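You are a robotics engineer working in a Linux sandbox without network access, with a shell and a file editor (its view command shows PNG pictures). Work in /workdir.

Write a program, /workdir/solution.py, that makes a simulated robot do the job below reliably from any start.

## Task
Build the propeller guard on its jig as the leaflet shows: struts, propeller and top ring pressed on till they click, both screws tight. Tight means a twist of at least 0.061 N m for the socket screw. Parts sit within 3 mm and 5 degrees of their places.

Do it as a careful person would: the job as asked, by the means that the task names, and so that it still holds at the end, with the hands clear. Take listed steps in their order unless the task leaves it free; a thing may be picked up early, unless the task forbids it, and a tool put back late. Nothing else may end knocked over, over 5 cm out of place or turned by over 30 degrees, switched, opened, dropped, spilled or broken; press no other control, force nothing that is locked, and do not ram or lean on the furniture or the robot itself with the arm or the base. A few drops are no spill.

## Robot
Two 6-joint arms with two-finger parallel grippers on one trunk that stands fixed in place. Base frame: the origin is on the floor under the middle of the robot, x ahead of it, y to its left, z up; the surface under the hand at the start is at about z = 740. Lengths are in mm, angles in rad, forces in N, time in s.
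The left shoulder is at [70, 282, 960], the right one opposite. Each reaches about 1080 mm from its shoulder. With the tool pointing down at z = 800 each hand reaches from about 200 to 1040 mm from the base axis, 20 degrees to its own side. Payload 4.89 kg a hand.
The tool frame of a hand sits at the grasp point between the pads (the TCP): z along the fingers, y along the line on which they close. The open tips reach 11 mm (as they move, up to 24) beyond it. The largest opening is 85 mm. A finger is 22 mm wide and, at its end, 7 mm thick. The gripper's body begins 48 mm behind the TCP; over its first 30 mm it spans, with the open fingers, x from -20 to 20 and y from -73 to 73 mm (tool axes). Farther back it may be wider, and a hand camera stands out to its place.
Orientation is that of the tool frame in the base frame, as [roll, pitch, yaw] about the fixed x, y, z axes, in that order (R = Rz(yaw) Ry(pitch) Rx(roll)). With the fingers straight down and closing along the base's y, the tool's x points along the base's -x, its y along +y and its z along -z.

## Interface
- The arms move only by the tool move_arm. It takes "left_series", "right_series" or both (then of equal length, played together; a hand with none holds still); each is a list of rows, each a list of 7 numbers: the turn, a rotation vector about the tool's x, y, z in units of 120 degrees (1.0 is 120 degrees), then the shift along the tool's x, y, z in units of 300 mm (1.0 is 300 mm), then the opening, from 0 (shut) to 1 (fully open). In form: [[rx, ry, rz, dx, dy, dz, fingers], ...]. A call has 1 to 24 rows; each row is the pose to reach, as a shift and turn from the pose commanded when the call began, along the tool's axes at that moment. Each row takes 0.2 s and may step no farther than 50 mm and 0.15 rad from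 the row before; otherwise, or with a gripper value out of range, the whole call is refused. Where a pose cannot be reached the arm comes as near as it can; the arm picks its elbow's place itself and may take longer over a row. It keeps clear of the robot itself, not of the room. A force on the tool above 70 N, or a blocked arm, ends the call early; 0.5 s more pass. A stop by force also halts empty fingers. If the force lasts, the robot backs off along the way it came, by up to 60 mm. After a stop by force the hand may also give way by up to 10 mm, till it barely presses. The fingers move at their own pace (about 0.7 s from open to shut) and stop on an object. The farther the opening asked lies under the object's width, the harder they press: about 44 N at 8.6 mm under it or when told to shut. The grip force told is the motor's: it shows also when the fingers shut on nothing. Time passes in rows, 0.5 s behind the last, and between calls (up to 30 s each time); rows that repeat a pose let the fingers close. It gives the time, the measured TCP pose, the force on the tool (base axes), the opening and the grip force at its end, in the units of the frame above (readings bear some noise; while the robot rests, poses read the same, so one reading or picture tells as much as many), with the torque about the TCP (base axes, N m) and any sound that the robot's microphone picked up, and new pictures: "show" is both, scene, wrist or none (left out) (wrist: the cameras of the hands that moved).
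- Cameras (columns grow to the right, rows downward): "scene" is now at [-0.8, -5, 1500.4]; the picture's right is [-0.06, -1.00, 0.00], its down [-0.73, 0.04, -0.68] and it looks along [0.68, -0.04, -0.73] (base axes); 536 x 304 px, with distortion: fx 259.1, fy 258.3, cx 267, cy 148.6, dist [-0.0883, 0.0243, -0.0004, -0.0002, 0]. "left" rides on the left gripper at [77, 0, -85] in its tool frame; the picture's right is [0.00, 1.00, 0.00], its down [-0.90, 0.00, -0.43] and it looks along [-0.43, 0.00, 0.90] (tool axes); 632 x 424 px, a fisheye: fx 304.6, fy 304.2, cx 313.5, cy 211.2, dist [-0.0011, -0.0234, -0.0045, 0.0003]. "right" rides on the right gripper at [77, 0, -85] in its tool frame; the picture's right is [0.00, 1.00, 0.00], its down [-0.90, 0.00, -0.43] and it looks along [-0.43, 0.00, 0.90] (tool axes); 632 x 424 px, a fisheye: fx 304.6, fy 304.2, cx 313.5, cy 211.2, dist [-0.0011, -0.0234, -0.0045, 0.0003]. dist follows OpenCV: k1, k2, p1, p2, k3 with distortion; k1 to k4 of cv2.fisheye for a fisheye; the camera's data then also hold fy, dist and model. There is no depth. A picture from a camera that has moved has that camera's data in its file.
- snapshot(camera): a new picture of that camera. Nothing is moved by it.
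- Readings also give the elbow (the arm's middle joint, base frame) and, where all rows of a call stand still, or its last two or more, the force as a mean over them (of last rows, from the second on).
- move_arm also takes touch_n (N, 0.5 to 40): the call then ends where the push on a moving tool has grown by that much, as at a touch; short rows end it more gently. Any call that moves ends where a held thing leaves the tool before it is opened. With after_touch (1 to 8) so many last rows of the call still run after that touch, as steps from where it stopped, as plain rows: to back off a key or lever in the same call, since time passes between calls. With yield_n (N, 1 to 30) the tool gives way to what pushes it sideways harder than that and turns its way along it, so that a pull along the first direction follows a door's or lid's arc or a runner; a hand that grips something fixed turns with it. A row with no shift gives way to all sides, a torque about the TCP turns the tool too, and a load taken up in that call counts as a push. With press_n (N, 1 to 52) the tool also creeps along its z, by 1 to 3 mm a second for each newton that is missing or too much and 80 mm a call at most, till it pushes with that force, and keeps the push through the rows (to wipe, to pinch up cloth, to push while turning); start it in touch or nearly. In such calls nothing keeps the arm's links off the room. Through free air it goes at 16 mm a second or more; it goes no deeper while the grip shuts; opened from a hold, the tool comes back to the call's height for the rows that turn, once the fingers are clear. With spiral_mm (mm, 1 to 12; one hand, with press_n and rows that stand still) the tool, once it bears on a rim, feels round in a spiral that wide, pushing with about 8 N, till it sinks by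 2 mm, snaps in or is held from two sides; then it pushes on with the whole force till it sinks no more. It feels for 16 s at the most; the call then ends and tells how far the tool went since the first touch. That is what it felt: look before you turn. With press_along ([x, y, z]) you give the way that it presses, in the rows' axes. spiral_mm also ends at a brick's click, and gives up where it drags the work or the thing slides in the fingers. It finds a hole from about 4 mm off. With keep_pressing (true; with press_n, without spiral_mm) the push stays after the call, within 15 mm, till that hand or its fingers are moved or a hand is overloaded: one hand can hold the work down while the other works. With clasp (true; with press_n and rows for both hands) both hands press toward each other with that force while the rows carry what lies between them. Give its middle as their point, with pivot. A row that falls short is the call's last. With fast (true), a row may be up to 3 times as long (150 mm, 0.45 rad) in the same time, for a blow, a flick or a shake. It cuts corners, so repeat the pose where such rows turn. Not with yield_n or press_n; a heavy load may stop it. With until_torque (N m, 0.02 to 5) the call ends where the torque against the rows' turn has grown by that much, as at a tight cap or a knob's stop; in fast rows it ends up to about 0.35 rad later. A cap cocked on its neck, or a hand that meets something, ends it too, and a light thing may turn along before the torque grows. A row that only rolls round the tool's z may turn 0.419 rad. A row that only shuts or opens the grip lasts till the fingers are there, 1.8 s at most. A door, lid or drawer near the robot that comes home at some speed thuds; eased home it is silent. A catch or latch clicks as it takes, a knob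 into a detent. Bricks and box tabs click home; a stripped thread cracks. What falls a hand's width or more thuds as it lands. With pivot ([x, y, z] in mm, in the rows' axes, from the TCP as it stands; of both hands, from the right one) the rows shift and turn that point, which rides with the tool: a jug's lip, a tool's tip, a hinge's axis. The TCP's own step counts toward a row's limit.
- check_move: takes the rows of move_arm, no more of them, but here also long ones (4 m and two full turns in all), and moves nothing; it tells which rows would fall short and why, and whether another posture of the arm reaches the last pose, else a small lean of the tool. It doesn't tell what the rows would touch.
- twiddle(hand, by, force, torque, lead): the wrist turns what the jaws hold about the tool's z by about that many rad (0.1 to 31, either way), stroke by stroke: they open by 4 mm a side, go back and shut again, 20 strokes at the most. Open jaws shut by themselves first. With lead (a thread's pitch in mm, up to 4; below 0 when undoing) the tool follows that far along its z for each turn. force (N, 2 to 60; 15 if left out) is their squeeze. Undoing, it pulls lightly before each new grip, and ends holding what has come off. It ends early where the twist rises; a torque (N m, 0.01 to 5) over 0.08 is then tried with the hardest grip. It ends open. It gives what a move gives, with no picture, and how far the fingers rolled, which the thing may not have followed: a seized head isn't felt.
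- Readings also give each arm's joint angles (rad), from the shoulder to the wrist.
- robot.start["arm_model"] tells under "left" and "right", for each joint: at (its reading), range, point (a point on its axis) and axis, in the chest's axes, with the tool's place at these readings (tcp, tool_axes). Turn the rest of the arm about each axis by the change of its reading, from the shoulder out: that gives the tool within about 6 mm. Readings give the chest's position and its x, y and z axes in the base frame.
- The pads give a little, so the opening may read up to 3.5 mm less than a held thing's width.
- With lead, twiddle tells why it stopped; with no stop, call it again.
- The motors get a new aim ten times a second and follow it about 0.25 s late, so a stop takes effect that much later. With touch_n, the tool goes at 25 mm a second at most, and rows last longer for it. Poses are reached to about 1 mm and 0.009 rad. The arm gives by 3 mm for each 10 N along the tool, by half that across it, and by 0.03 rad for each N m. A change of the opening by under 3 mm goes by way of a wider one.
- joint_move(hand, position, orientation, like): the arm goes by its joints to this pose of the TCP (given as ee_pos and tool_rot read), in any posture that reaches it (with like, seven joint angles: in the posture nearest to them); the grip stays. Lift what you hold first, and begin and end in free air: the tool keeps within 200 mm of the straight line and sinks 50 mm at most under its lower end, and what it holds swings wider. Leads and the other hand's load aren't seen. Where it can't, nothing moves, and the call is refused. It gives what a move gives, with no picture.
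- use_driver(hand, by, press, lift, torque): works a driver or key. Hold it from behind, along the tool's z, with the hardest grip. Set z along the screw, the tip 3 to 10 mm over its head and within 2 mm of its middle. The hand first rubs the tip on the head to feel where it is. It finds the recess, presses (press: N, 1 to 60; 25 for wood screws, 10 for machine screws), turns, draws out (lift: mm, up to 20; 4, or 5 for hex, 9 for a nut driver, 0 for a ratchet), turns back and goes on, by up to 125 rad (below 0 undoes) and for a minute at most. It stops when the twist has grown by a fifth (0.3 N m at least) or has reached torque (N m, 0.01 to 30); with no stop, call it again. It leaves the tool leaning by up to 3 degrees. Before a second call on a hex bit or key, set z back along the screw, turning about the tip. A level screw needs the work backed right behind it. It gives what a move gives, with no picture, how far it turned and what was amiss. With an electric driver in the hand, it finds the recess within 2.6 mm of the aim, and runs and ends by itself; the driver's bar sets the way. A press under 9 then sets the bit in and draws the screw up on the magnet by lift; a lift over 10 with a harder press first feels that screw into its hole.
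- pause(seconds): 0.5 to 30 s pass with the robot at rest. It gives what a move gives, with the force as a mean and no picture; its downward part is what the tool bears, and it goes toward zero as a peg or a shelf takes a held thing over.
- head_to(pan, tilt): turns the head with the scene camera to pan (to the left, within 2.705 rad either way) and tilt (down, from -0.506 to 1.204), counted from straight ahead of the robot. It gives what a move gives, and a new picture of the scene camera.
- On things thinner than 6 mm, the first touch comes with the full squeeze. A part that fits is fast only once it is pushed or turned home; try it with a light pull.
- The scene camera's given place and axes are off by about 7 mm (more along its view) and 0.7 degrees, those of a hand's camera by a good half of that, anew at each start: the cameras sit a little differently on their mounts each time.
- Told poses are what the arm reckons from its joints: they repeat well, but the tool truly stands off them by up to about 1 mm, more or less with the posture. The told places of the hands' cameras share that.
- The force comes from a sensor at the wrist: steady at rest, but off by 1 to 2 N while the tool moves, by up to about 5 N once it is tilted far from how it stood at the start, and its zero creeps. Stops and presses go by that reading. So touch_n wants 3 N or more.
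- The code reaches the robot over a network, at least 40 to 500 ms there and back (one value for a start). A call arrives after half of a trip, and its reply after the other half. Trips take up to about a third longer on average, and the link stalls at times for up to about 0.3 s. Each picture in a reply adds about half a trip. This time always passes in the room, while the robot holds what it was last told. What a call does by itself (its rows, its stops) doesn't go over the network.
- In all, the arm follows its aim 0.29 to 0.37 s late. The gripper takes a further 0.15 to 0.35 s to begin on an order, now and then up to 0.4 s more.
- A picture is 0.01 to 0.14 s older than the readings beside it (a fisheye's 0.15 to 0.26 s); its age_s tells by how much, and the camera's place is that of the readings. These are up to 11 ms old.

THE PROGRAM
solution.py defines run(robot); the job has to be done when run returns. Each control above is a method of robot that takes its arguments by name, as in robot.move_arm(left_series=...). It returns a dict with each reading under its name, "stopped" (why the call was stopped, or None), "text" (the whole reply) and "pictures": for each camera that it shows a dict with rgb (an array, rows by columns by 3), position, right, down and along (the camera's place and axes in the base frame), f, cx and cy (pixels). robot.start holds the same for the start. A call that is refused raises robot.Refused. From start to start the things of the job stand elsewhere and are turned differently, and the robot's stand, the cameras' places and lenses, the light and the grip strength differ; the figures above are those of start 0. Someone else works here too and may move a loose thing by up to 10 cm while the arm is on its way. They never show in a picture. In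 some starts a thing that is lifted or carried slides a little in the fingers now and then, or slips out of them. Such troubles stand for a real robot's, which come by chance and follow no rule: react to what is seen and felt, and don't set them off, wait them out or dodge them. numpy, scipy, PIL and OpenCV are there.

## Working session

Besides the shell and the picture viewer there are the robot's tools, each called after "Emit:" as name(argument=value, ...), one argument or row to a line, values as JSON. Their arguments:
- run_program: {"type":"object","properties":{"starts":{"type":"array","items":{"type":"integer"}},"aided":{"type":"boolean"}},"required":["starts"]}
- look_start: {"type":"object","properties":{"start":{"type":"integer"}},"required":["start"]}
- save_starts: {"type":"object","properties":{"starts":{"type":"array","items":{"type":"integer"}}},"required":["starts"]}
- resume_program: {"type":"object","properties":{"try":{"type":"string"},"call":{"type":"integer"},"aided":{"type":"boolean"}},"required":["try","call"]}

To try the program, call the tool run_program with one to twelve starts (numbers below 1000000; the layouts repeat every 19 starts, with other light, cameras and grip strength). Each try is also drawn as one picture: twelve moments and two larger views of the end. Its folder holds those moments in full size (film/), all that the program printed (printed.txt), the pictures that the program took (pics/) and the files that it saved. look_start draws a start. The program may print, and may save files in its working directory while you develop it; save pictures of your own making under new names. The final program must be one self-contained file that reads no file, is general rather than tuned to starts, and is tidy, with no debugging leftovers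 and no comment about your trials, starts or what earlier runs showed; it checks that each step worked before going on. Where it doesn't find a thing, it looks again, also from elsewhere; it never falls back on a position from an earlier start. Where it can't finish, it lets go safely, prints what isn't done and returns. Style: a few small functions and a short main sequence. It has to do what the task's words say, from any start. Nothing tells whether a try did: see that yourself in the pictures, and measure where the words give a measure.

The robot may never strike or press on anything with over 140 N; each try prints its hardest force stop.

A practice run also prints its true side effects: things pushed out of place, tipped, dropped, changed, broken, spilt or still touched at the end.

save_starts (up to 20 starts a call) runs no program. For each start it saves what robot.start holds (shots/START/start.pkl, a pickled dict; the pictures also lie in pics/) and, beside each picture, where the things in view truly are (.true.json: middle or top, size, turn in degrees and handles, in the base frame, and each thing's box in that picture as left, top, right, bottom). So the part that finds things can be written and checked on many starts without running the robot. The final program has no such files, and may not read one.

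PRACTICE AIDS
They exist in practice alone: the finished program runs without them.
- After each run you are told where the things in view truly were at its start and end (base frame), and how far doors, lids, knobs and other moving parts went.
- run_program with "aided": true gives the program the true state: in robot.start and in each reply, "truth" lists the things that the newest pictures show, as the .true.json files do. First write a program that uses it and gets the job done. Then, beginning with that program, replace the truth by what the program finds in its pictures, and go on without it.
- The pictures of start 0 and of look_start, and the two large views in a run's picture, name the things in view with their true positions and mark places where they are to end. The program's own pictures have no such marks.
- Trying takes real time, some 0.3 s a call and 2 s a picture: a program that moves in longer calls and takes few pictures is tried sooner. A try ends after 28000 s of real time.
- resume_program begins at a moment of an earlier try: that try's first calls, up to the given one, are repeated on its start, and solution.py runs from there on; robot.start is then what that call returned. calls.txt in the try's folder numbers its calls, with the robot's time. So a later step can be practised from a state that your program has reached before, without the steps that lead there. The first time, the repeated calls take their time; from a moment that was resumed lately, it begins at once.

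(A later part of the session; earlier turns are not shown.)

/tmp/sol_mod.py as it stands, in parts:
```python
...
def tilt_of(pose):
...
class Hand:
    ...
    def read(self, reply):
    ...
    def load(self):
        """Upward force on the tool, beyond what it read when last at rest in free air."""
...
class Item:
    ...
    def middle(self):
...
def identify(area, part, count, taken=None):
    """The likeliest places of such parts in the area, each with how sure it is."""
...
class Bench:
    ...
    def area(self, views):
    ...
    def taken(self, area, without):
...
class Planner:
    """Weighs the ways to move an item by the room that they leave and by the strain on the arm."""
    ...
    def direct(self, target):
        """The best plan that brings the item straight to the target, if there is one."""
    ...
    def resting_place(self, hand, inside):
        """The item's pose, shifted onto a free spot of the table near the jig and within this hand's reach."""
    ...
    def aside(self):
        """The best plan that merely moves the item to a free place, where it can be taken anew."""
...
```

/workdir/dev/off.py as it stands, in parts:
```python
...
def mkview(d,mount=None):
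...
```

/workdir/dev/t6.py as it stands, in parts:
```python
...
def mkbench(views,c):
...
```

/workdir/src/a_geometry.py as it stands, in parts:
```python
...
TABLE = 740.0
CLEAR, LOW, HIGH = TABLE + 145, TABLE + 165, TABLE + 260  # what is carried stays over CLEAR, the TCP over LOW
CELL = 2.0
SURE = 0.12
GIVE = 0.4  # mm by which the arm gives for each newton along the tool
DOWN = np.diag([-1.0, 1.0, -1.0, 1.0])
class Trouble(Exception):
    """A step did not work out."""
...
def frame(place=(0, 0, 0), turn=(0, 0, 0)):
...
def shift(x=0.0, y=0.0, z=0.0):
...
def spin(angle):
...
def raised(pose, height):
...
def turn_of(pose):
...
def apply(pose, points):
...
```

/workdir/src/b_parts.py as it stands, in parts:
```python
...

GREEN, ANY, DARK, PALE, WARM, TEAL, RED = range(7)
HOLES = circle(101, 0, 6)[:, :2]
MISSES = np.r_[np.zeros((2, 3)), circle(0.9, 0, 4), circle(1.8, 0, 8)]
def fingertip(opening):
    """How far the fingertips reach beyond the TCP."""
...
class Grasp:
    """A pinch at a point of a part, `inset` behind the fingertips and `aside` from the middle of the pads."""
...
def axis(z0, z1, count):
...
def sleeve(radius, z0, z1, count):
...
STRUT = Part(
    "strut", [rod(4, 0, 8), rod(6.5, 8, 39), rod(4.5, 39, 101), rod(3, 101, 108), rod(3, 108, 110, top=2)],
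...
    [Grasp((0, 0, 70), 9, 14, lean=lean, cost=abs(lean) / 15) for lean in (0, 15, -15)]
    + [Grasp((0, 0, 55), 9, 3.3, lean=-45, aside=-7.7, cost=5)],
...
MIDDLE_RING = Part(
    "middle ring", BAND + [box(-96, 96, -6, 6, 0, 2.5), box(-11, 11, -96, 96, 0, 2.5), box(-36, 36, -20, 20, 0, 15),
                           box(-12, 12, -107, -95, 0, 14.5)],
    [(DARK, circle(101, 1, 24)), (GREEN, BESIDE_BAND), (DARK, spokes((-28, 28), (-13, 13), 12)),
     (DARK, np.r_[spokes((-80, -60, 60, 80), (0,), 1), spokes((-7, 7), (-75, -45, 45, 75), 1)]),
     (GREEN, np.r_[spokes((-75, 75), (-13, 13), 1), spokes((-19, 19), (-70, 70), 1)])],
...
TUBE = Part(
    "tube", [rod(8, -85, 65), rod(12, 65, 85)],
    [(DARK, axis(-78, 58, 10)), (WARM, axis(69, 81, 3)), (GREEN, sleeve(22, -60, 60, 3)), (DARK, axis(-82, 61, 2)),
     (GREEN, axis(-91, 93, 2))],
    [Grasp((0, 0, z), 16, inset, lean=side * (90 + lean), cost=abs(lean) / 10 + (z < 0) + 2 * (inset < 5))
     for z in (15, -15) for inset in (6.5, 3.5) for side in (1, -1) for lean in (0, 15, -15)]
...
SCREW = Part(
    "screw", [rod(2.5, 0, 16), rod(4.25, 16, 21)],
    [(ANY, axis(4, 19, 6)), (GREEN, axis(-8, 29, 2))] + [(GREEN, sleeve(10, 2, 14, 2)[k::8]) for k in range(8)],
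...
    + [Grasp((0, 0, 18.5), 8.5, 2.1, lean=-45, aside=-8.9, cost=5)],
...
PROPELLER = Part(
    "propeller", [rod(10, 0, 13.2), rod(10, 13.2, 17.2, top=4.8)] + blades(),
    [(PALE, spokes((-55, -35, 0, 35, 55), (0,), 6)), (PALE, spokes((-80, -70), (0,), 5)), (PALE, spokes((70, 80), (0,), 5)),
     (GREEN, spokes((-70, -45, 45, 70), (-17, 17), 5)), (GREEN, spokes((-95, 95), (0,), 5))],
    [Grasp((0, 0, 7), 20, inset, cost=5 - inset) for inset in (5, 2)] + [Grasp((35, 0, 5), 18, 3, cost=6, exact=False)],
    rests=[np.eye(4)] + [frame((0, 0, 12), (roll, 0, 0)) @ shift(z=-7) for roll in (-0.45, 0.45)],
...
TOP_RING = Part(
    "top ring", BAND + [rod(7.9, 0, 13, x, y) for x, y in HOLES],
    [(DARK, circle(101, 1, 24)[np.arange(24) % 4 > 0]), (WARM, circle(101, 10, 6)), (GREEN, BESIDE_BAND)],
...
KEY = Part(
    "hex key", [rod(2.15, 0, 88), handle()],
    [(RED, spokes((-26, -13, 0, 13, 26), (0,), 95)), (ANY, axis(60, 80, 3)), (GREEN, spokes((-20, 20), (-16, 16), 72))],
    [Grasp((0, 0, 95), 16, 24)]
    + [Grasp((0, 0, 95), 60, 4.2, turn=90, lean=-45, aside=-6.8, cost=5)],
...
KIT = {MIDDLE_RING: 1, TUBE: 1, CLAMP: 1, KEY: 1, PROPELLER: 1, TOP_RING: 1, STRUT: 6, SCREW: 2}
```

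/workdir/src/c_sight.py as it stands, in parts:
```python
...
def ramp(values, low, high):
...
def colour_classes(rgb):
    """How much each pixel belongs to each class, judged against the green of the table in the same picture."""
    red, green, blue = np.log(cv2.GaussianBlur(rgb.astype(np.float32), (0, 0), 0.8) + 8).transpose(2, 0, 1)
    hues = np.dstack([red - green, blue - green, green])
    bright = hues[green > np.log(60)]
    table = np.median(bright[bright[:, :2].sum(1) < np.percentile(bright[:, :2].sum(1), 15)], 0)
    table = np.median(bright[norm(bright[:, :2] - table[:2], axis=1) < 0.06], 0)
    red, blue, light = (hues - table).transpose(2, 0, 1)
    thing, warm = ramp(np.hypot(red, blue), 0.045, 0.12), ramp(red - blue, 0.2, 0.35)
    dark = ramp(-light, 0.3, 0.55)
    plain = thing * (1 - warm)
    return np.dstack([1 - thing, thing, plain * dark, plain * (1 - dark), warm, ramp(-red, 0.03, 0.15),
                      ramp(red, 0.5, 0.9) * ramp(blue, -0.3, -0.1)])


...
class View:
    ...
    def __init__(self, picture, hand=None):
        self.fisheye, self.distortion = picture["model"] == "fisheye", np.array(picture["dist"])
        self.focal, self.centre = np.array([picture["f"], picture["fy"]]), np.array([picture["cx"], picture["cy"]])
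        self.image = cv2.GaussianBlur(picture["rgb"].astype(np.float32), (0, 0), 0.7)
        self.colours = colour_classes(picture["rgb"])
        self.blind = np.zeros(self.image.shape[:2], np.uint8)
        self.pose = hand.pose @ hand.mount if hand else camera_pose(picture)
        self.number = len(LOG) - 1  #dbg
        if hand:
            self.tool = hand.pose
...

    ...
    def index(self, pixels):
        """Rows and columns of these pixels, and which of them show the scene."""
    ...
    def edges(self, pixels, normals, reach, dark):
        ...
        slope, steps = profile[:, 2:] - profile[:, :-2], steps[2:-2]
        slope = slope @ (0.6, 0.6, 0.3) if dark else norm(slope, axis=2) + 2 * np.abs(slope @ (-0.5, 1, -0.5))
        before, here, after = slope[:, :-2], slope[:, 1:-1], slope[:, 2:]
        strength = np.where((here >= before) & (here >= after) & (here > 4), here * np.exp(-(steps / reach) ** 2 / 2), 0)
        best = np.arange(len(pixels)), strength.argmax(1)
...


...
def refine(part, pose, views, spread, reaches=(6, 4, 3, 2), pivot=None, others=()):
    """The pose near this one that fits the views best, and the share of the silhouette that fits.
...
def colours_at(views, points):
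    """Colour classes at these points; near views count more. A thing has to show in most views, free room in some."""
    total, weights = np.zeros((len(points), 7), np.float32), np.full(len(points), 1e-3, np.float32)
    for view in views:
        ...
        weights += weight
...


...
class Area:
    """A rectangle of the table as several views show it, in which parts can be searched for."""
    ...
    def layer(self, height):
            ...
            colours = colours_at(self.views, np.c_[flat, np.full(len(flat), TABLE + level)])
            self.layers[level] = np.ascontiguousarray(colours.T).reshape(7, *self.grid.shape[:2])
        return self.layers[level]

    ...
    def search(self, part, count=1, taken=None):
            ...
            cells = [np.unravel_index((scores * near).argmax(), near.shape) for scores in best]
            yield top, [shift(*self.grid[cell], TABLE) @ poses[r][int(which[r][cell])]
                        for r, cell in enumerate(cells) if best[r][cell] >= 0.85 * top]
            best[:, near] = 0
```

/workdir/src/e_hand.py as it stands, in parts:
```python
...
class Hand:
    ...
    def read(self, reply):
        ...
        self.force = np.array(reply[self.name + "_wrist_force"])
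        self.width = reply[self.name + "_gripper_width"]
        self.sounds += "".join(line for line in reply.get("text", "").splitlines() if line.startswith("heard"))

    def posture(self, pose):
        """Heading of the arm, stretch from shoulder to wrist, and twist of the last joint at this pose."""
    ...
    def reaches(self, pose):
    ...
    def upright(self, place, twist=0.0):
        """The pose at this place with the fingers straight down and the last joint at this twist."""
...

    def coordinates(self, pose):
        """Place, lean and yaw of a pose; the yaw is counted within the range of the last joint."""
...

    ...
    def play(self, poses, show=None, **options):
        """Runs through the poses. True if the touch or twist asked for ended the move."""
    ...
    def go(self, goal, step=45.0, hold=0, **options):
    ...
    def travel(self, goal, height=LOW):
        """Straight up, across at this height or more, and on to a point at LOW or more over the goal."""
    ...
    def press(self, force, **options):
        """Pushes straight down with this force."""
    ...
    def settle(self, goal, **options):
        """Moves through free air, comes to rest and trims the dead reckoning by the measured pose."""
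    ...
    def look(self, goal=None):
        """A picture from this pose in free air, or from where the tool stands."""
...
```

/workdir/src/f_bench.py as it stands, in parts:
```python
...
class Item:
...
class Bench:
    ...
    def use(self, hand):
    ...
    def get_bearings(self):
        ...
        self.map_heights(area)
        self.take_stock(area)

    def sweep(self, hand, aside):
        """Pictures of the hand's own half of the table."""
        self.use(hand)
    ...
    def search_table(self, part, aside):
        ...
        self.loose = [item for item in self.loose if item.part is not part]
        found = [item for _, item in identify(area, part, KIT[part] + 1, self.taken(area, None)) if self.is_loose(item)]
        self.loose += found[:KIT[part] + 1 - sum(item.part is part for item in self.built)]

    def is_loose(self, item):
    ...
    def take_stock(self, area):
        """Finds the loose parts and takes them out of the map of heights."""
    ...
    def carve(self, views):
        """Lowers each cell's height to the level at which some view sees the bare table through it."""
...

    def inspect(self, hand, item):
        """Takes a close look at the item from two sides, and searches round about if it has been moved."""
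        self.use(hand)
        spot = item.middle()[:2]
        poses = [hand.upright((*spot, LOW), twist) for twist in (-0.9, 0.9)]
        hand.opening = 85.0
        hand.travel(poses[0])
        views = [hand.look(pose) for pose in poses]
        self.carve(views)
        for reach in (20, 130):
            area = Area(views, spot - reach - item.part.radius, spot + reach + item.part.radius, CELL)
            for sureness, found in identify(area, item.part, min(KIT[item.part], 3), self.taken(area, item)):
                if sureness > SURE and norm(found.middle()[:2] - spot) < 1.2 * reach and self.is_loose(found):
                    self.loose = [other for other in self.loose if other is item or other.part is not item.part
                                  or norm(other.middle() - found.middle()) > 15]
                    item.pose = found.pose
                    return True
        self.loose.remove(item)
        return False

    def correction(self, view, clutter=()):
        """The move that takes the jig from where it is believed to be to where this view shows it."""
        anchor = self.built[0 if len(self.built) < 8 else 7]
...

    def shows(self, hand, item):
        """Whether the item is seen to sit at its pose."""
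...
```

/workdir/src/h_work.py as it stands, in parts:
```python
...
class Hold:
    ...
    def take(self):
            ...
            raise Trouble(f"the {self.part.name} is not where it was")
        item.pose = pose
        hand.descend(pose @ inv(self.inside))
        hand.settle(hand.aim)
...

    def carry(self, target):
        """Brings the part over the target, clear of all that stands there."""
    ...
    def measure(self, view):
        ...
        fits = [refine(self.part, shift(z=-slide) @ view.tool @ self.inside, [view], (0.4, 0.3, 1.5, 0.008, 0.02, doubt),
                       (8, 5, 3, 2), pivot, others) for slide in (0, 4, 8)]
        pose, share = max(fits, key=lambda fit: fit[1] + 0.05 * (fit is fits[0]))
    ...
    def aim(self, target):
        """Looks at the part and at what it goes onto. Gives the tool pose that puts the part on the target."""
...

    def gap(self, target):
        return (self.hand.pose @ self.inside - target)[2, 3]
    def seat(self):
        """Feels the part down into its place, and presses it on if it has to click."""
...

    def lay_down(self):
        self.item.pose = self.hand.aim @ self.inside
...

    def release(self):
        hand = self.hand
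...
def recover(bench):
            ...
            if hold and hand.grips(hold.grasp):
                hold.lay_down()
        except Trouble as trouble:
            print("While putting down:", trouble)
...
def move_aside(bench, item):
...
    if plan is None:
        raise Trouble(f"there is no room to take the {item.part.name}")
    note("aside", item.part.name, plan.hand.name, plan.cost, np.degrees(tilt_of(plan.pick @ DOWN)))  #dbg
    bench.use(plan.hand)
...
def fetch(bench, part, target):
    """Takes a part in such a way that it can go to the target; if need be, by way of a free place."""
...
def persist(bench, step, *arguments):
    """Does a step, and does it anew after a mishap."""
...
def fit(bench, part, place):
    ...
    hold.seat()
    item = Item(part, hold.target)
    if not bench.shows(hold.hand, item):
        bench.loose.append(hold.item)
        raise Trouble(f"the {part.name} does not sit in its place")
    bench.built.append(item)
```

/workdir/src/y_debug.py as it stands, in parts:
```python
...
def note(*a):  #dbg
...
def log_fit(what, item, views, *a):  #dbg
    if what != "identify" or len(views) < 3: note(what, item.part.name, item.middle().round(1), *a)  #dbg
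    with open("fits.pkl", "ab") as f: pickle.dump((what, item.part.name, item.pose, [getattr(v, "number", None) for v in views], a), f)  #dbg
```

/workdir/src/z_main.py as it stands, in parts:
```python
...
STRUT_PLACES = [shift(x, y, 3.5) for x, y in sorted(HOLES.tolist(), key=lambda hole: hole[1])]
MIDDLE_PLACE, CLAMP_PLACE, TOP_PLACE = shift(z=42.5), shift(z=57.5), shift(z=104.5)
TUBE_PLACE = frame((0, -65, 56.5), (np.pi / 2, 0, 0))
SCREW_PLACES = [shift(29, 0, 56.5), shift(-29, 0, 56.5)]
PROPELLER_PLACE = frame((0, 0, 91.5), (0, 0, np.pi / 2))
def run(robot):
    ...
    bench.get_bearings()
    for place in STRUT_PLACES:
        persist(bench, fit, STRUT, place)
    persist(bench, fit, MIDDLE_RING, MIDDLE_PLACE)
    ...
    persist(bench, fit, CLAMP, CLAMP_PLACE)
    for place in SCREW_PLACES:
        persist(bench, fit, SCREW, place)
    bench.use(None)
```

```bash
cd /workdir && python - <<'E'
p='src/b_parts.py'; s=open(p).read()
s=s.replace("GREEN, ANY, DARK, PALE, WARM, TEAL, RED = range(7)","GREEN, ANY, DARK, GREY, PALE, WARM, TEAL, RED = range(8)")
s=s.replace("[(ANY, axis(12, 56, 5)), (ANY, axis(64, 104, 5)), (GREEN, axis(119, 127, 2)), (GREEN, sleeve(14, 50, 100, 3))],",
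"[(GREY, axis(12, 56, 5)), (GREY, axis(64, 104, 5)), (GREY, axis(4, 106, 2)), (GREEN, axis(-8, 118, 2))]\n    + [(GREEN, axis(20, 100, 5) + (x, 0, 0)) for x in (-13, 13)],")
s=s.replace("(GREY, axis(4, 106, 2)), (GREEN, axis(-8, 118, 2))]","(GREY, axis(11, 105, 2))]")
s=s.replace("""    + [Grasp((0, 0, 55), 9, 3.3, lean=-45, aside=-7.7, cost=5)],""","""    + [Grasp((0, 0, z), 9 if z > 39 else 13, 3.3, lean=-45, aside=-7.7, cost=5) for z in (30, 55, 70, 85)],""")
open(p,'w').write(s)
p='src/c_sight.py'; s=open(p).read()
s=s.replace("""    return np.dstack([1 - thing, thing, plain * dark, plain * (1 - dark), warm, ramp(-red, 0.03, 0.15),
                      ramp(red, 0.5, 0.9) * ramp(blue, -0.3, -0.1)])""","""    grey = ramp(-light, 0.12, 0.28) * ramp(light, -0.95, -0.75)
    return np.dstack([1 - thing, thing, plain * dark, plain * grey, plain * (1 - dark), warm, ramp(-red, 0.03, 0.15),
                      ramp(red, 0.5, 0.9) * ramp(blue, -0.3, -0.1)])


def contrast(slopes):
    \"\"\"Strength of colour edges; a change toward green or away from it counts most.\"\"\"
    return norm(slopes, axis=-1) + 2 * np.abs(slopes @ (-0.5, 1, -0.5))""")
s=s.replace("np.zeros((len(points), 7), np.float32)","np.zeros((len(points), 8), np.float32)").replace(".reshape(7, *self.grid",".reshape(8, *self.grid")
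s=s.replace("norm(slope, axis=2) + 2 * np.abs(slope @ (-0.5, 1, -0.5))","contrast(slope)")
s=s.replace("        strength = np.where((here >= before) & (here >= after) & (here > 4), here","        peaks = (here >= before) & (here >= after) & (here > 3 + 1.5 * self.grain)\n        strength = np.where(peaks, here")
s=s.replace("        self.colours = colour_classes(picture[\"rgb\"])\n","        self.colours, self.grain = colour_classes(picture[\"rgb\"]), np.median(contrast(np.diff(self.image[::4], axis=1)))\n")
open(p,'w').write(s)
E
cd dev && cat > t10.py <<'E'
from t6 import *
L=load('/workdir/runs/022_start20/log.pkl'); mounts={d['side']:d['mount'] for d in L}
V=[mkview(d,mounts[d['side']]) for d in L]; c=np.array([713.,50]); b=mkbench(V[:26],c)
print([(i.part.name[:3],i.middle().round().tolist()) for i in b.loose if i.part in (STRUT,SCREW)])
b.loose=[i for i in b.loose if i.part is not STRUT]
def show(A,n):
    for s,i in identify(A,STRUT,n,b.taken(A,None)): print('  %.2f'%s,i.middle().round(),int(np.degrees(tilt_of(i.pose))))
for vs,spot in ((V[47:49],(543,368)),(V[80:82],(956,-70))):
    print('close'); show(Area(vs,np.array(spot)-185,np.array(spot)+185,2.),5)
print('sweep'); show(b.area(V[62:78]),6)
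E
python t10.py
```

```text
[('str', [543.0, 233.0, 802.0]), ('str', [543.0, 278.0, 802.0]), ('str', [543.0, 458.0, 802.0]), ('str', [543.0, 323.0, 802.0]), ('str', [543.0, 413.0, 802.0]), ('str', [543.0, 368.0, 802.0]), ('scr', [878.0, 228.0, 751.0]), ('scr', [756.0, 183.0, 750.0])]
close
  0.49 [543. 458. 802.] 0
  0.48 [605. 369. 747.] 86
  0.17 [634. 373. 747.] 95
  0.09 [578. 368. 746.] 90
  0.09 [538. 413. 802.] 0
close
  0.03 [825. -70. 744.] 93
  0.02 [ 806. -221.  802.] 0
  0.00 [1101. -122.  802.] 0
sweep
  0.18 [814.  50. 802.] 0
  0.14 [604. 372. 747.] 84
  0.12 [612.  51. 802.] 0
  0.11 [763. 137. 802.] 0
  0.11 [764. -36. 802.] 0
  0.09 [634. 376. 745.] 89
```

```bash
cd /workdir && python - <<'E'
p='src/b_parts.py'; s=open(p).read()
s=s.replace("[(GREY, axis(12, 56, 5)), (GREY, axis(64, 104, 5)),","[(GREY, axis(3, 56, 6)), (GREY, axis(64, 107, 5)),")
open(p,'w').write(s)
p='src/a_geometry.py'; s=open(p).read()
s=s.replace("SURE = 0.12","SURE = 0.22")
open(p,'w').write(s)
p='src/c_sight.py'; s=open(p).read()
s=s.replace("""            yield top, [shift(*self.grid[cell], TABLE) @ poses[r][int(which[r][cell])]
                        for r, cell in enumerate(cells) if best[r][cell] >= 0.85 * top]
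""","""            turns = (0,) if taken is None else (0, np.pi)
            yield top, [shift(*self.grid[cell], TABLE) @ spin(turn) @ poses[r][int(which[r][cell])]
                        for r, cell in enumerate(cells) if best[r][cell] >= 0.85 * top for turn in turns]
""")
open(p,'w').write(s)
p='src/f_bench.py'; s=open(p).read()
a=s.index("    def inspect("); b=s.index("    def correction(")
s=s[:a]+'''    def inspect(self, hand, item):
        """Takes a close look at the item. If it does not show, looks from more sides and then round about."""
        self.use(hand)
        spot, views, hand.opening = item.middle()[:2], [], 85.0
        others = [other for other in self.loose if other is not item and other.part is item.part]
        for twists, reach in (((-0.9, 0.9), 20), ((2.4, -2.4), 130)):
            poses = [hand.upright((*spot, LOW + reach / 5), twist) for twist in twists]
            hand.travel(poses[0])
            views += [hand.look(pose) for pose in poses]
            area = Area(views, spot - reach - item.part.radius, spot + reach + item.part.radius, CELL)
            for sureness, found in identify(area, item.part, min(len(others), 2) + 1, self.taken(area, item)):
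                known = any(norm(other.middle() - found.middle()) < 15 for other in others)
                if sureness > SURE and norm(found.middle()[:2] - spot) < 1.2 * reach and self.is_loose(found) and not known:
                    item.pose = found.pose
                    self.carve(views)
                    note("inspect", item.part.name, item.middle(), np.degrees(tilt_of(item.pose)), sureness, len(views))  #dbg
                    return True
        self.loose.remove(item)
        note("inspect failed", item.part.name, item.middle())  #dbg
        return False

'''+s[b:]
s=s.replace("found = [item for _, item in identify(area, part, KIT[part] + 1, self.taken(area, None)) if self.is_loose(item)]","found = [item for _, item in identify(area, part, KIT[part] + 2, self.taken(area, None)) if self.is_loose(item)]")
s=s.replace("        self.take_stock(area)\n","        self.take_stock(area)\n")
open(p,'w').write(s)
p='src/y_debug.py'; s=open(p).read()
s=s.replace('if what != "identify" or len(views) < 3:','if what != "identify":')
open(p,'w').write(s)
p='src/h_work.py'; s=open(p).read()
s=s.replace("        item.pose = pose\n        hand.descend","        item.pose = self.origin = pose\n        hand.descend")
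s=s.replace("for slide in (0, 4, 8)]","for slide in (0, 4, 8, -4)]")
a=s.index("    def lay_down("); b=s.index("    def release(")
s=s[:a]+'''    def put_down(self, target):
        self.carry(target)
        self.hand.go(shift(z=-25) @ target @ inv(self.inside), step=2, touch_n=3)
        self.release()
        self.bench.loose.append(self.item)

'''+s[b:]
s=s.replace("                hold.lay_down()\n","                hold.put_down(hold.origin)\n")
s=s.replace("    hold.lay_down()\n","    hold.put_down(Planner(bench, item).resting_place(plan.hand, hold.inside))\n")
s=s.replace("""    if plan is None:
        raise Trouble(f"there is no room""","""    if plan is None:
        bench.loose.remove(item)
        raise Trouble(f"there is no room""")
s+='''

def make_room(bench, part, place, earlier):
    """Moves parts aside that could not be taken any more once the earlier ones are built in."""
    built = bench.built
    bench.built = built + [Item(other, bench.jig @ pose) for other, pose in earlier]
    blocked = [item for item in bench.loose if item.part is part and norm(item.middle() - bench.jig[:3, 3]) < 220
               and not Planner(bench, item).direct(bench.jig @ place)]
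    bench.built = built
    for item in blocked:
        plan = Planner(bench, item).aside()
        if plan and bench.inspect(plan.hand, item):
            move_aside(bench, item)


# ---------------------------------------------------------------- the key and the top ring

def take_key(bench):
    """The key, held well from behind. If it has slid or fallen, it goes by way of its holder."""
    for _ in range(4):
        hold = next((hand.hold for hand in bench.hands if hand.hold), None) or fetch(bench, KEY, bench.holder)
        if hold.grasp.lean == 0 and hold.slid() < 9:
            return hold
        hold.seat()
        bench.loose.append(hold.item)
    raise Trouble("the key cannot be held well")


def draw_out(hand):
    """Lifts the key out of the screw's head, with a wiggle so that it does not stick."""
    start = hand.aim @ spin(-0.1)
    for miss in MISSES[1:6] / 2:
        wiggle = [shift(*miss[:2], 1.5 * k) @ start @ spin(0.05 * (-1) ** k) for k in range(10)]
        hand.play([start] + wiggle + [shift(z=15) @ start] * 3)
        note("   out", hand.force - hand.tare)  #dbg
        if hand.load() > -1.8:
            return
        hand.go(start, step=3)
    raise Trouble("the key sticks in the screw")


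def stroke(hold, head):
    """Sets the key on the head and turns it by five sixths. Gives how deep its tip went, and the twist."""
    hand = hold.hand
    key = head @ spin(hand.posture(head @ inv(hold.inside))[2] + STROKE / 2)
    if norm((hand.aim @ hold.inside - head)[:2, 3]) > 10:
        hold.carry(key)
    hold.hover = 10
    key = hold.aim(key) @ hold.inside
    hand.settle(shift(z=hold.hover) @ key @ inv(hold.inside))
    hand.go(shift(z=-12) @ key @ inv(hold.inside), step=2, touch_n=3)
    first = hold.gap(head)  #dbg
    key[2, 3], idle = (hand.aim @ hold.inside)[2, 3], hand.torque
    hand.play([key @ spin(-angle) @ inv(hold.inside) for angle in np.linspace(0, STROKE, 39)], press_n=4, until_torque=0.15)
    hand.aim[2, 3] = hand.pose[2, 3] - GIVE * hand.load()
    depth, twist = -hold.gap(head), hand.torque - idle
    note("  stroke touch", first, "end", -depth, "twist", twist, "F", hand.force - hand.tare, "q6", hand.posture(hand.pose)[2], "slid", hold.slid(), hand.sounds)  #dbg
    draw_out(hand)
    return depth, twist


def tighten(bench, place):
    """Turns one screw till it is tight. Where the key does not sink into the head, it tries beside that spot."""
    head, sunk, misses, turns = bench.jig @ place @ shift(z=21), 4.0, 1, 0
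    for _ in range(30):
        depth, twist = stroke(take_key(bench), shift(*MISSES[misses % len(MISSES)]) @ head)
        if twist > 0.11:
            return
        sunk, misses, turns = (depth, misses, turns + 1) if depth > sunk - 2 and turns < 7 else (sunk, misses + 1, 0)
    raise Trouble("a screw does not get tight")


def return_key(bench):
    hold = next((hand.hold for hand in bench.hands if hand.hold), None) or fetch(bench, KEY, bench.holder)
    hold.seat()
    bench.check(hold)


def press_top_ring(bench):
    """Presses the caps down with shut fingers, crosswise, till the ring clicks."""
    hand = min(bench.hands, key=lambda hand: hand.parked)
    hand.opening, hand.sounds = 0.0, ""
    for force, hole in product((20, 28), HOLES[[0, 3, 1, 4, 2, 5]]):
        tool = hand.poking(apply(bench.built[-1].pose, (*hole, 13)))
        hand.travel(tool)
        hand.settle(shift(z=12) @ tool)
        hand.go(shift(z=-4) @ tool, step=3, touch_n=4)
        first = (hand.pose - tool)[2, 3]  #dbg
        hand.press(force)
        note("cap", hole, first, (hand.pose - tool)[2, 3], hand.force, hand.sounds)  #dbg
        hand.travel(hand.aim)
        if "snap" in hand.sounds:
            return
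    raise Trouble("the top ring does not click")
'''
s=s.replace("""    item = Item(part, hold.target)
    if not bench.shows(hold.hand, item):
        bench.loose.append(hold.item)
        raise Trouble(f"the {part.name} does not sit in its place")
    bench.built.append(item)
""","""    bench.check(hold)
    bench.built.append(Item(part, hold.target))
""")
s=s.replace("""    def gap(self, target):""","""    def slid(self):
        return (self.inside @ self.grasp.tool)[2, 3]

    def gap(self, target):""")
open(p,'w').write(s)
p='src/f_bench.py'; s=open(p).read()
a=s.index("    def shows(")
s=s[:a]+'''    def check(self, hold):
        """Makes sure that the item which was just let go is seen to sit on its target."""
        hand, part, hand.opening = hold.hand, hold.part, 85.0
        spot = apply(hold.target, part.middle)[:2]
        twists = sorted((-0.9, 0.9), key=lambda twist: abs(twist - hand.posture(hand.aim)[2]))
        views = [hand.look(hand.upright((*spot, LOW), twist)) for twist in twists]
        pose, share = refine(part, hold.target, views, (2, 2, 2, 0.03, 0.03, 0.05))
        error = inv(hold.target) @ pose
        log_fit("shows", Item(part, pose), views, share, (pose - hold.target)[:3, 3], turn_of(error) * 1000)  #dbg
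'''
s=s.replace("        self.take_stock(area)\n","""        self.take_stock(area)
        key = next(item for item in self.loose if item.part is KEY)
        self.holder = shift(*key.pose[:2, 3], TABLE + 5) @ spin(turn_of(key.pose)[2])
""")
open(p,'w').write(s)
p='src/e_hand.py'; s=open(p).read()
s=s.replace("""        self.width = reply""","""        self.torque = reply[self.name + "_wrist_torque"][2]
        self.width = reply""")
s=s.replace('''    def coordinates(''','''    def poking(self, point):
        """The pose with the shut fingertips on this point, leaning no more than the reach calls for."""
        across = np.cross(point - self.shoulder, (0, 0, 1))
        facing = shift(*-self.upright(point)[:3, 3]) @ self.upright(point) @ shift(z=-fingertip(0))
        poses = [frame(point, across * lean / norm(across)) @ facing for lean in np.arange(0, 0.6, 0.05)]
        return next((pose for pose in poses if self.reaches(raised(pose, LOW))), poses[-1])

    def coordinates(''')
open(p,'w').write(s)
p='src/a_geometry.py'; s=open(p).read()
s=s.replace("CELL = 2.0\n","CELL = 2.0\nSTROKE = np.radians(300)\n")
open(p,'w').write(s)
p='src/z_main.py'; s=open(p).read()
s=s.replace("""    for place in STRUT_PLACES:
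""","""    earlier = [(STRUT, place) for place in STRUT_PLACES] + [(MIDDLE_RING, MIDDLE_PLACE), (TUBE, TUBE_PLACE)]
    persist(bench, make_room, SCREW, SCREW_PLACES[0], earlier)
    for place in STRUT_PLACES:
""")
s=s.replace("""    bench.use(None)
""","""    for place in SCREW_PLACES:
        persist(bench, tighten, place)
    persist(bench, return_key)
    persist(bench, fit, PROPELLER, PROPELLER_PLACE)
    persist(bench, fit, TOP_RING, TOP_PLACE)
    persist(bench, press_top_ring)
    bench.use(None)
""")
open(p,'w').write(s)
E
python dev/build.py && python -c "import solution"
```

```text
(no output)
```

Emit:
run_program(
  starts=[20],
  aided=true,
)

```text
start 20: the program crashed; ended at 3540 s after 1105 calls; force stops 0; side effects: guard low was pushed out of place; picture: runs/023_start20/film.png
truly, at the start (base frame, mm): spoked middle ring middle [719.0, 375.0, 751.0], turned 72.0 degrees; carbon arm tube middle [537.0, 70.0, 760.0], turned -90.0 degrees; motor clamp middle [532.0, -90.0, 761.0], turned 148.0 degrees; guard strut middle [543.0, 458.0, 802.0], turned -90.0 degrees; guard strut middle [543.0, 412.0, 802.0], turned -90.0 degrees; guard strut middle [543.0, 367.0, 802.0], turned -90.0 degrees; guard strut middle [543.0, 322.0, 802.0], turned -90.0 degrees; guard strut middle [543.0, 277.0, 802.0], turned -90.0 degrees; guard strut middle [543.0, 232.0, 802.0], turned -90.0 degrees; socket screw middle [756.0, 183.0, 750.0], turned 48.0 degrees; white propeller middle [576.0, -294.0, 748.0], turned 74.0 degrees; top guard ring middle [708.0, -313.0, 747.0], turned -116.0 degrees; lower guard ring middle [713.0, 50.0, 754.0], turned -90.0 degrees; red hex key middle [835.0, -122.0, 797.0], turned -90.0 degrees
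truly, at the end (base frame, mm): spoked middle ring middle [719.0, 375.0, 751.0], turned 71.0 degrees; carbon arm tube middle [537.0, 70.0, 760.0], turned -90.0 degrees; motor clamp middle [532.0, -90.0, 761.0], turned 148.0 degrees; guard strut middle [571.0, 685.0, 746.0], turned 102.0 degrees; guard strut middle [543.0, 410.0, 817.0], turned -78.0 degrees; guard strut middle [694.0, 544.0, 801.0], turned -83.0 degrees; guard strut middle [639.0, 378.0, 818.0], turned -82.0 degrees; guard strut middle [685.0, 26.0, 754.0], turned -163.0 degrees; guard strut middle [715.0, 445.0, 810.0], turned -77.0 degrees; socket screw middle [878.0, 228.0, 750.0], turned 98.0 degrees; socket screw middle [756.0, 183.0, 750.0], turned 48.0 degrees; white propeller middle [576.0, -294.0, 748.0], turned 74.0 degrees; top guard ring middle [708.0, -313.0, 747.0], turned -116.0 degrees; lower guard ring middle [618.0, 472.0, 757.0], turned -48.0 degrees; dust mask middle [1048.0, 550.0, 772.0], turned -90.0 degrees
Trying again: stopped in row 8 (right hand): the held thing left the tool; the commanded pose is now the measured one
Trying again: stopped in row 8 (left hand): it sank and bears again, or is held from two sides; the commanded pose is now the measured one
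While putting down: something is in the way
Trying again: no strut is to be seen
Trying again: no strut is to be seen
Trying again: no strut is to be seen
Trying again: no strut is to be seen
Trying again: no strut is to be seen
Traceback (most recent call last):
  File "solution.py", line 1199, in run
    persist(bench, fit, STRUT, place)
    ~~~~~~~^^^^^^^^^^^^^^^^^^^^^^^^^^
  File "solution.py", line 1065, in persist
    raise Trouble("too many mishaps")
<run_path>.Trouble: too many mishaps
```

```bash
cd /workdir && wc -l src/*.py && cat src/a_geometry.py src/b_parts.py
```

```text
   72 src/a_geometry.py
  160 src/b_parts.py
  229 src/c_sight.py
  146 src/e_hand.py
  204 src/f_bench.py
   82 src/g_plan.py
  274 src/h_work.py
   14 src/y_debug.py
   30 src/z_main.py
 1211 total
"""Builds the propeller guard on its jig. Lengths are in mm; poses are 4 x 4 matrices in the base frame."""
from dataclasses import dataclass, field
from itertools import product

import cv2
import numpy as np
from numpy.linalg import inv, norm
from scipy.spatial.transform import Rotation

TABLE = 740.0
CLEAR, LOW, HIGH = TABLE + 145, TABLE + 165, TABLE + 260  # what is carried stays over CLEAR, the TCP over LOW
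CELL = 2.0
STROKE = np.radians(300)
SURE = 0.22
GIVE = 0.4  # mm by which the arm gives for each newton along the tool
DOWN = np.diag([-1.0, 1.0, -1.0, 1.0])


class Trouble(Exception):
    """A step did not work out."""


# ---------------------------------------------------------------- poses and shapes

def frame(place=(0, 0, 0), turn=(0, 0, 0)):
    pose = np.eye(4)
    pose[:3, :3] = Rotation.from_rotvec(turn).as_matrix()
    pose[:3, 3] = place
    return pose


def shift(x=0.0, y=0.0, z=0.0):
    return frame((x, y, z))


def spin(angle):
    return frame(turn=(0, 0, angle))


def raised(pose, height):
    return shift(z=max(height - pose[2, 3], 0.0)) @ pose


def turn_of(pose):
    return Rotation.from_matrix(pose[:3, :3]).as_rotvec()


def tilt_of(pose):
    return np.arccos(np.clip(pose[2, 2], -1, 1))


def apply(pose, points):
    return np.asarray(points) @ pose[:3, :3].T + pose[:3, 3]


def circle(radius, z, count, x=0.0, y=0.0):
    angles = np.arange(count) * 2 * np.pi / count
    return np.c_[x + radius * np.cos(angles), y + radius * np.sin(angles), np.full(count, z)]


def rod(radius, z0, z1, x=0.0, y=0.0, top=None):
    return np.r_[circle(radius, z0, 24, x, y), circle(top or radius, z1, 24, x, y)]


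def box(x0, x1, y0, y1, z0, z1):
    return np.array(list(product((x0, x1), (y0, y1), (z0, z1))), float)


def hoop(thickness):
    """A flat guard ring, as convex pieces."""
    rims = np.stack([circle(r, z, 60) for r in (94, 108) for z in (0, thickness)], 1)
    return list(np.concatenate([rims, np.roll(rims, 1, 0)], 1))


# ---------------------------------------------------------------- the parts and the hand

GREEN, ANY, DARK, GREY, PALE, WARM, TEAL, RED = range(8)
HOLES = circle(101, 0, 6)[:, :2]
MISSES = np.r_[np.zeros((2, 3)), circle(0.9, 0, 4), circle(1.8, 0, 8)]


def fingertip(opening):
    """How far the fingertips reach beyond the TCP."""
    return np.interp(opening, (20, 40, 72, 85), (24, 22, 15, 11))


def hand_boxes(shut, opened):
    """The room that the gripper takes in the tool frame while its opening lies between these two."""
    tip, near, far = fingertip(shut), shut / 2, opened / 2
    knuckle = 64 + opened / 8
    finger = [(11, far + 7, tip - 6, tip), (11, far + 12, tip - 38, tip - 6), (20, far + 22, tip - 45, tip - 38),
              (20, min(far + 34, 75), tip - 60, tip - 45), (20, knuckle, -49, min(tip - 60, -40))]
    boxes = [box(-x, x, side * near, side * y, z0, z1) for x, y, z0, z1 in finger for side in (1, -1)]
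    return boxes + [box(-20, 20, -knuckle, knuckle, -90, -48)]


@dataclass(eq=False)
class Grasp:
    """A pinch at a point of a part, `inset` behind the fingertips and `aside` from the middle of the pads."""
    point: tuple
    width: float
    inset: float
    turn: float = 0.0
    lean: float = 0.0
    aside: float = 0.0
    cost: float = 0.0
    exact: bool = True

    def __post_init__(self):
        self.opening = min(self.width + 12, 85)
        self.tool = (shift(*self.point) @ spin(np.radians(self.turn)) @ frame(turn=(0, np.radians(self.lean), 0))
                     @ DOWN @ shift(-self.aside, 0, self.inset - fingertip(self.width)))


@dataclass(eq=False)
class Part:
    """`pieces` are convex. `marks` are points with the colour that shows there. `rests` are the ways in which
    it stands or lies over the table, tipped by `wobble` or so, and `fallen` those after a fall. It looks the
    same after 1 / `turns` of a turn. It may be let go `drop` over its seat."""
    name: str
    pieces: list
    marks: list
    grasps: list = field(default_factory=list)
    rests: list = field(default_factory=lambda: [np.eye(4)])
    fallen: list = field(default_factory=list)
    turns: int = 1
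    wobble: float = 0.01
    loose_turn: float = 0.01
    drop: float = 1.5
    clicks: bool = False
    dark: bool = True

    def __post_init__(self):
        self.corners = np.concatenate(self.pieces)
        self.middle = (self.corners.min(0) + self.corners.max(0)) / 2
        self.radius = norm(self.corners - self.middle, axis=1).max()

    def at(self, pose):
        return [apply(pose, piece) for piece in self.pieces]


def lying(height, middle, lean=90.0):
    """Rest of a part on its side, with the point `middle` of its axis at this height."""
    return frame((0, 0, height), (np.radians(lean), 0, 0)) @ shift(z=-middle)


def axis(z0, z1, count):
    return np.linspace((0, 0, z0), (0, 0, z1), count)


def sleeve(radius, z0, z1, count):
    return np.concatenate([circle(radius, z, 8) for z in np.linspace(z0, z1, count)])


def spokes(xs, ys, z):
    return np.array([(x, y, z) for x in xs for y in ys], float)


def blades():
    stations = ((9, 5.3), (18, 6.6), (30, 9.4), (45, 9.8), (60, 8.6), (75, 6.5), (85, 3.7), (89, 0.9))
    cuts = [[(r, half * np.cos(0.4 - r / 318), 5 + half * np.sin(0.4 - r / 318) + skin)
             for half in (-chord, chord) for skin in (-0.6, 0.6)] for r, chord in stations]
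    return [np.array(a + b) * (side, side, 1) for a, b in zip(cuts, cuts[1:]) for side in (1, -1)]


def handle():
    corner = np.concatenate([circle(3.5 * np.cos(a), 3.5 * np.sin(a), 8) for a in np.linspace(-1.57, 1.57, 5)])
    return np.concatenate([corner + point for point in box(-26.5, 26.5, -4.5, 4.5, 90.5, 99.5)])


BAND = hoop(2.5) + [rod(9.5, 0, 2.5, x, y) for x, y in HOLES]
BESIDE_BAND = np.r_[circle(86, 1, 18), circle(117, 1, 18)]
LOWER_RING = Part(
    "lower ring", BAND + [rod(8, 0, 11.7, x, y) for x, y in HOLES],
    [(DARK, circle(101, 1, 24)), (WARM, np.r_[circle(84, 0, 18), circle(40, 0, 6)]), (GREEN, circle(128, -8, 18))],
    rests=[shift(z=8.5)], turns=72)
STRUT = Part(
    "strut", [rod(4, 0, 8), rod(6.5, 8, 39), rod(4.5, 39, 101), rod(3, 101, 108), rod(3, 108, 110, top=2)],
    [(GREY, axis(3, 56, 6)), (GREY, axis(64, 107, 5)), (GREY, axis(11, 105, 2))]
    + [(GREEN, axis(20, 100, 5) + (x, 0, 0)) for x in (-13, 13)],
    [Grasp((0, 0, 70), 9, 14, lean=lean, cost=abs(lean) / 15) for lean in (0, 15, -15)]
    + [Grasp((0, 0, z), 9 if z > 39 else 13, 3.3, lean=-45, aside=-7.7, cost=5) for z in (30, 55, 70, 85)],
    rests=[shift(z=7)], fallen=[lying(5.6, 55, 91.5)], turns=24, clicks=True, dark=False)
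MIDDLE_RING = Part(
    "middle ring", BAND + [box(-96, 96, -6, 6, 0, 2.5), box(-11, 11, -96, 96, 0, 2.5), box(-36, 36, -20, 20, 0, 15),
                           box(-12, 12, -107, -95, 0, 14.5)],
    [(DARK, circle(101, 1, 24)), (GREEN, BESIDE_BAND), (DARK, spokes((-28, 28), (-13, 13), 12)),
     (DARK, np.r_[spokes((-80, -60, 60, 80), (0,), 1), spokes((-7, 7), (-75, -45, 45, 75), 1)]),
     (GREEN, np.r_[spokes((-75, 75), (-13, 13), 1), spokes((-19, 19), (-70, 70), 1)])],
    [Grasp((0, 0, 9), 72, 4.3, turn=turn, lean=lean, cost=abs(lean) / 10)
     for turn in (90, 270) for lean in (0, 8, -8, 16, -16)])
TUBE = Part(
    "tube", [rod(8, -85, 65), rod(12, 65, 85)],
    [(DARK, axis(-78, 58, 10)), (WARM, axis(69, 81, 3)), (GREEN, sleeve(22, -60, 60, 3)), (DARK, axis(-82, 61, 2)),
     (GREEN, axis(-91, 93, 2))],
    [Grasp((0, 0, z), 16, inset, lean=side * (90 + lean), cost=abs(lean) / 10 + (z < 0) + 2 * (inset < 5))
     for z in (15, -15) for inset in (6.5, 3.5) for side in (1, -1) for lean in (0, 15, -15)]
    + [Grasp((0, 0, z), 16, 6, lean=90, cost=4, exact=False) for z in (48, -60)],
    rests=[lying(10, 0, 88.5), lying(20, 0)], turns=36, wobble=0.03, dark=False)
CLAMP = Part(
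    "motor clamp", [box(-36, 36, -20, 20, 0, 12), rod(17.4, 12, 33), rod(2.5, 33, 42.5)],
    [(ANY, spokes((-31, -22, 22, 31), (-15, 15), 10)), (TEAL, circle(15, 28, 12)),
     (GREEN, np.r_[spokes((-44, 44), (-12, 12), 4), spokes((-26, 26), (-28, 28), 4)])],
    [Grasp((0, 0, 23), 34.8, 8.5 - abs(lean) / 6, turn=turn, lean=lean, cost=abs(lean) / 10)
     for turn in (0, 45, 90, 135) for lean in (0, 15, -15)]
    + [Grasp((0, 0, 25), 34.8, 3.5, turn=turn, lean=-45, aside=-4, cost=5) for turn in (90, 270)],
    fallen=[lying(19.5, 12, 97)], turns=2, loose_turn=0.05, dark=False)
SCREW = Part(
    "screw", [rod(2.5, 0, 16), rod(4.25, 16, 21)],
    [(ANY, axis(4, 19, 6)), (GREEN, axis(-8, 29, 2))] + [(GREEN, sleeve(10, 2, 14, 2)[k::8]) for k in range(8)],
    [Grasp((0, 0, 18.5), 8.5, 10 - abs(lean) / 5, lean=lean, aside=aside, cost=abs(lean) / 8)
     for aside in (5, -5) for lean in (0, 12, -12, 24, -24, 36, -36)]
    + [Grasp((0, 0, 18.5), 8.5, 2.1, lean=-45, aside=-8.9, cost=5)],
    fallen=[lying(3.5, 10.5, 84)], turns=24, drop=8.0, dark=False)
PROPELLER = Part(
    "propeller", [rod(10, 0, 13.2), rod(10, 13.2, 17.2, top=4.8)] + blades(),
    [(PALE, spokes((-55, -35, 0, 35, 55), (0,), 6)), (PALE, spokes((-80, -70), (0,), 5)), (PALE, spokes((70, 80), (0,), 5)),
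     (GREEN, spokes((-70, -45, 45, 70), (-17, 17), 5)), (GREEN, spokes((-95, 95), (0,), 5))],
    [Grasp((0, 0, 7), 20, inset, cost=5 - inset) for inset in (5, 2)] + [Grasp((35, 0, 5), 18, 3, cost=6, exact=False)],
    rests=[np.eye(4)] + [frame((0, 0, 12), (roll, 0, 0)) @ shift(z=-7) for roll in (-0.45, 0.45)],
    turns=2, wobble=0.15, loose_turn=0.1, clicks=True, dark=False)
TOP_RING = Part(
    "top ring", BAND + [rod(7.9, 0, 13, x, y) for x, y in HOLES],
    [(DARK, circle(101, 1, 24)[np.arange(24) % 4 > 0]), (WARM, circle(101, 10, 6)), (GREEN, BESIDE_BAND)],
    [Grasp((101, 0, 8.5), 15.8, 4.7, turn=turn) for turn in (90, 270)], turns=6, loose_turn=0.05, drop=4.0)
KEY = Part(
    "hex key", [rod(2.15, 0, 88), handle()],
    [(RED, spokes((-26, -13, 0, 13, 26), (0,), 95)), (ANY, axis(60, 80, 3)), (GREEN, spokes((-20, 20), (-16, 16), 72))],
    [Grasp((0, 0, 95), 16, 24)]
    + [Grasp((0, 0, 95), 60, 4.2, turn=90, lean=-45, aside=-6.8, cost=5)],
    rests=[shift(z=5)], fallen=[lying(8, 95, 86.5)], turns=2, wobble=0.04, drop=3.0, dark=False)
KIT = {MIDDLE_RING: 1, TUBE: 1, CLAMP: 1, KEY: 1, PROPELLER: 1, TOP_RING: 1, STRUT: 6, SCREW: 2}
```

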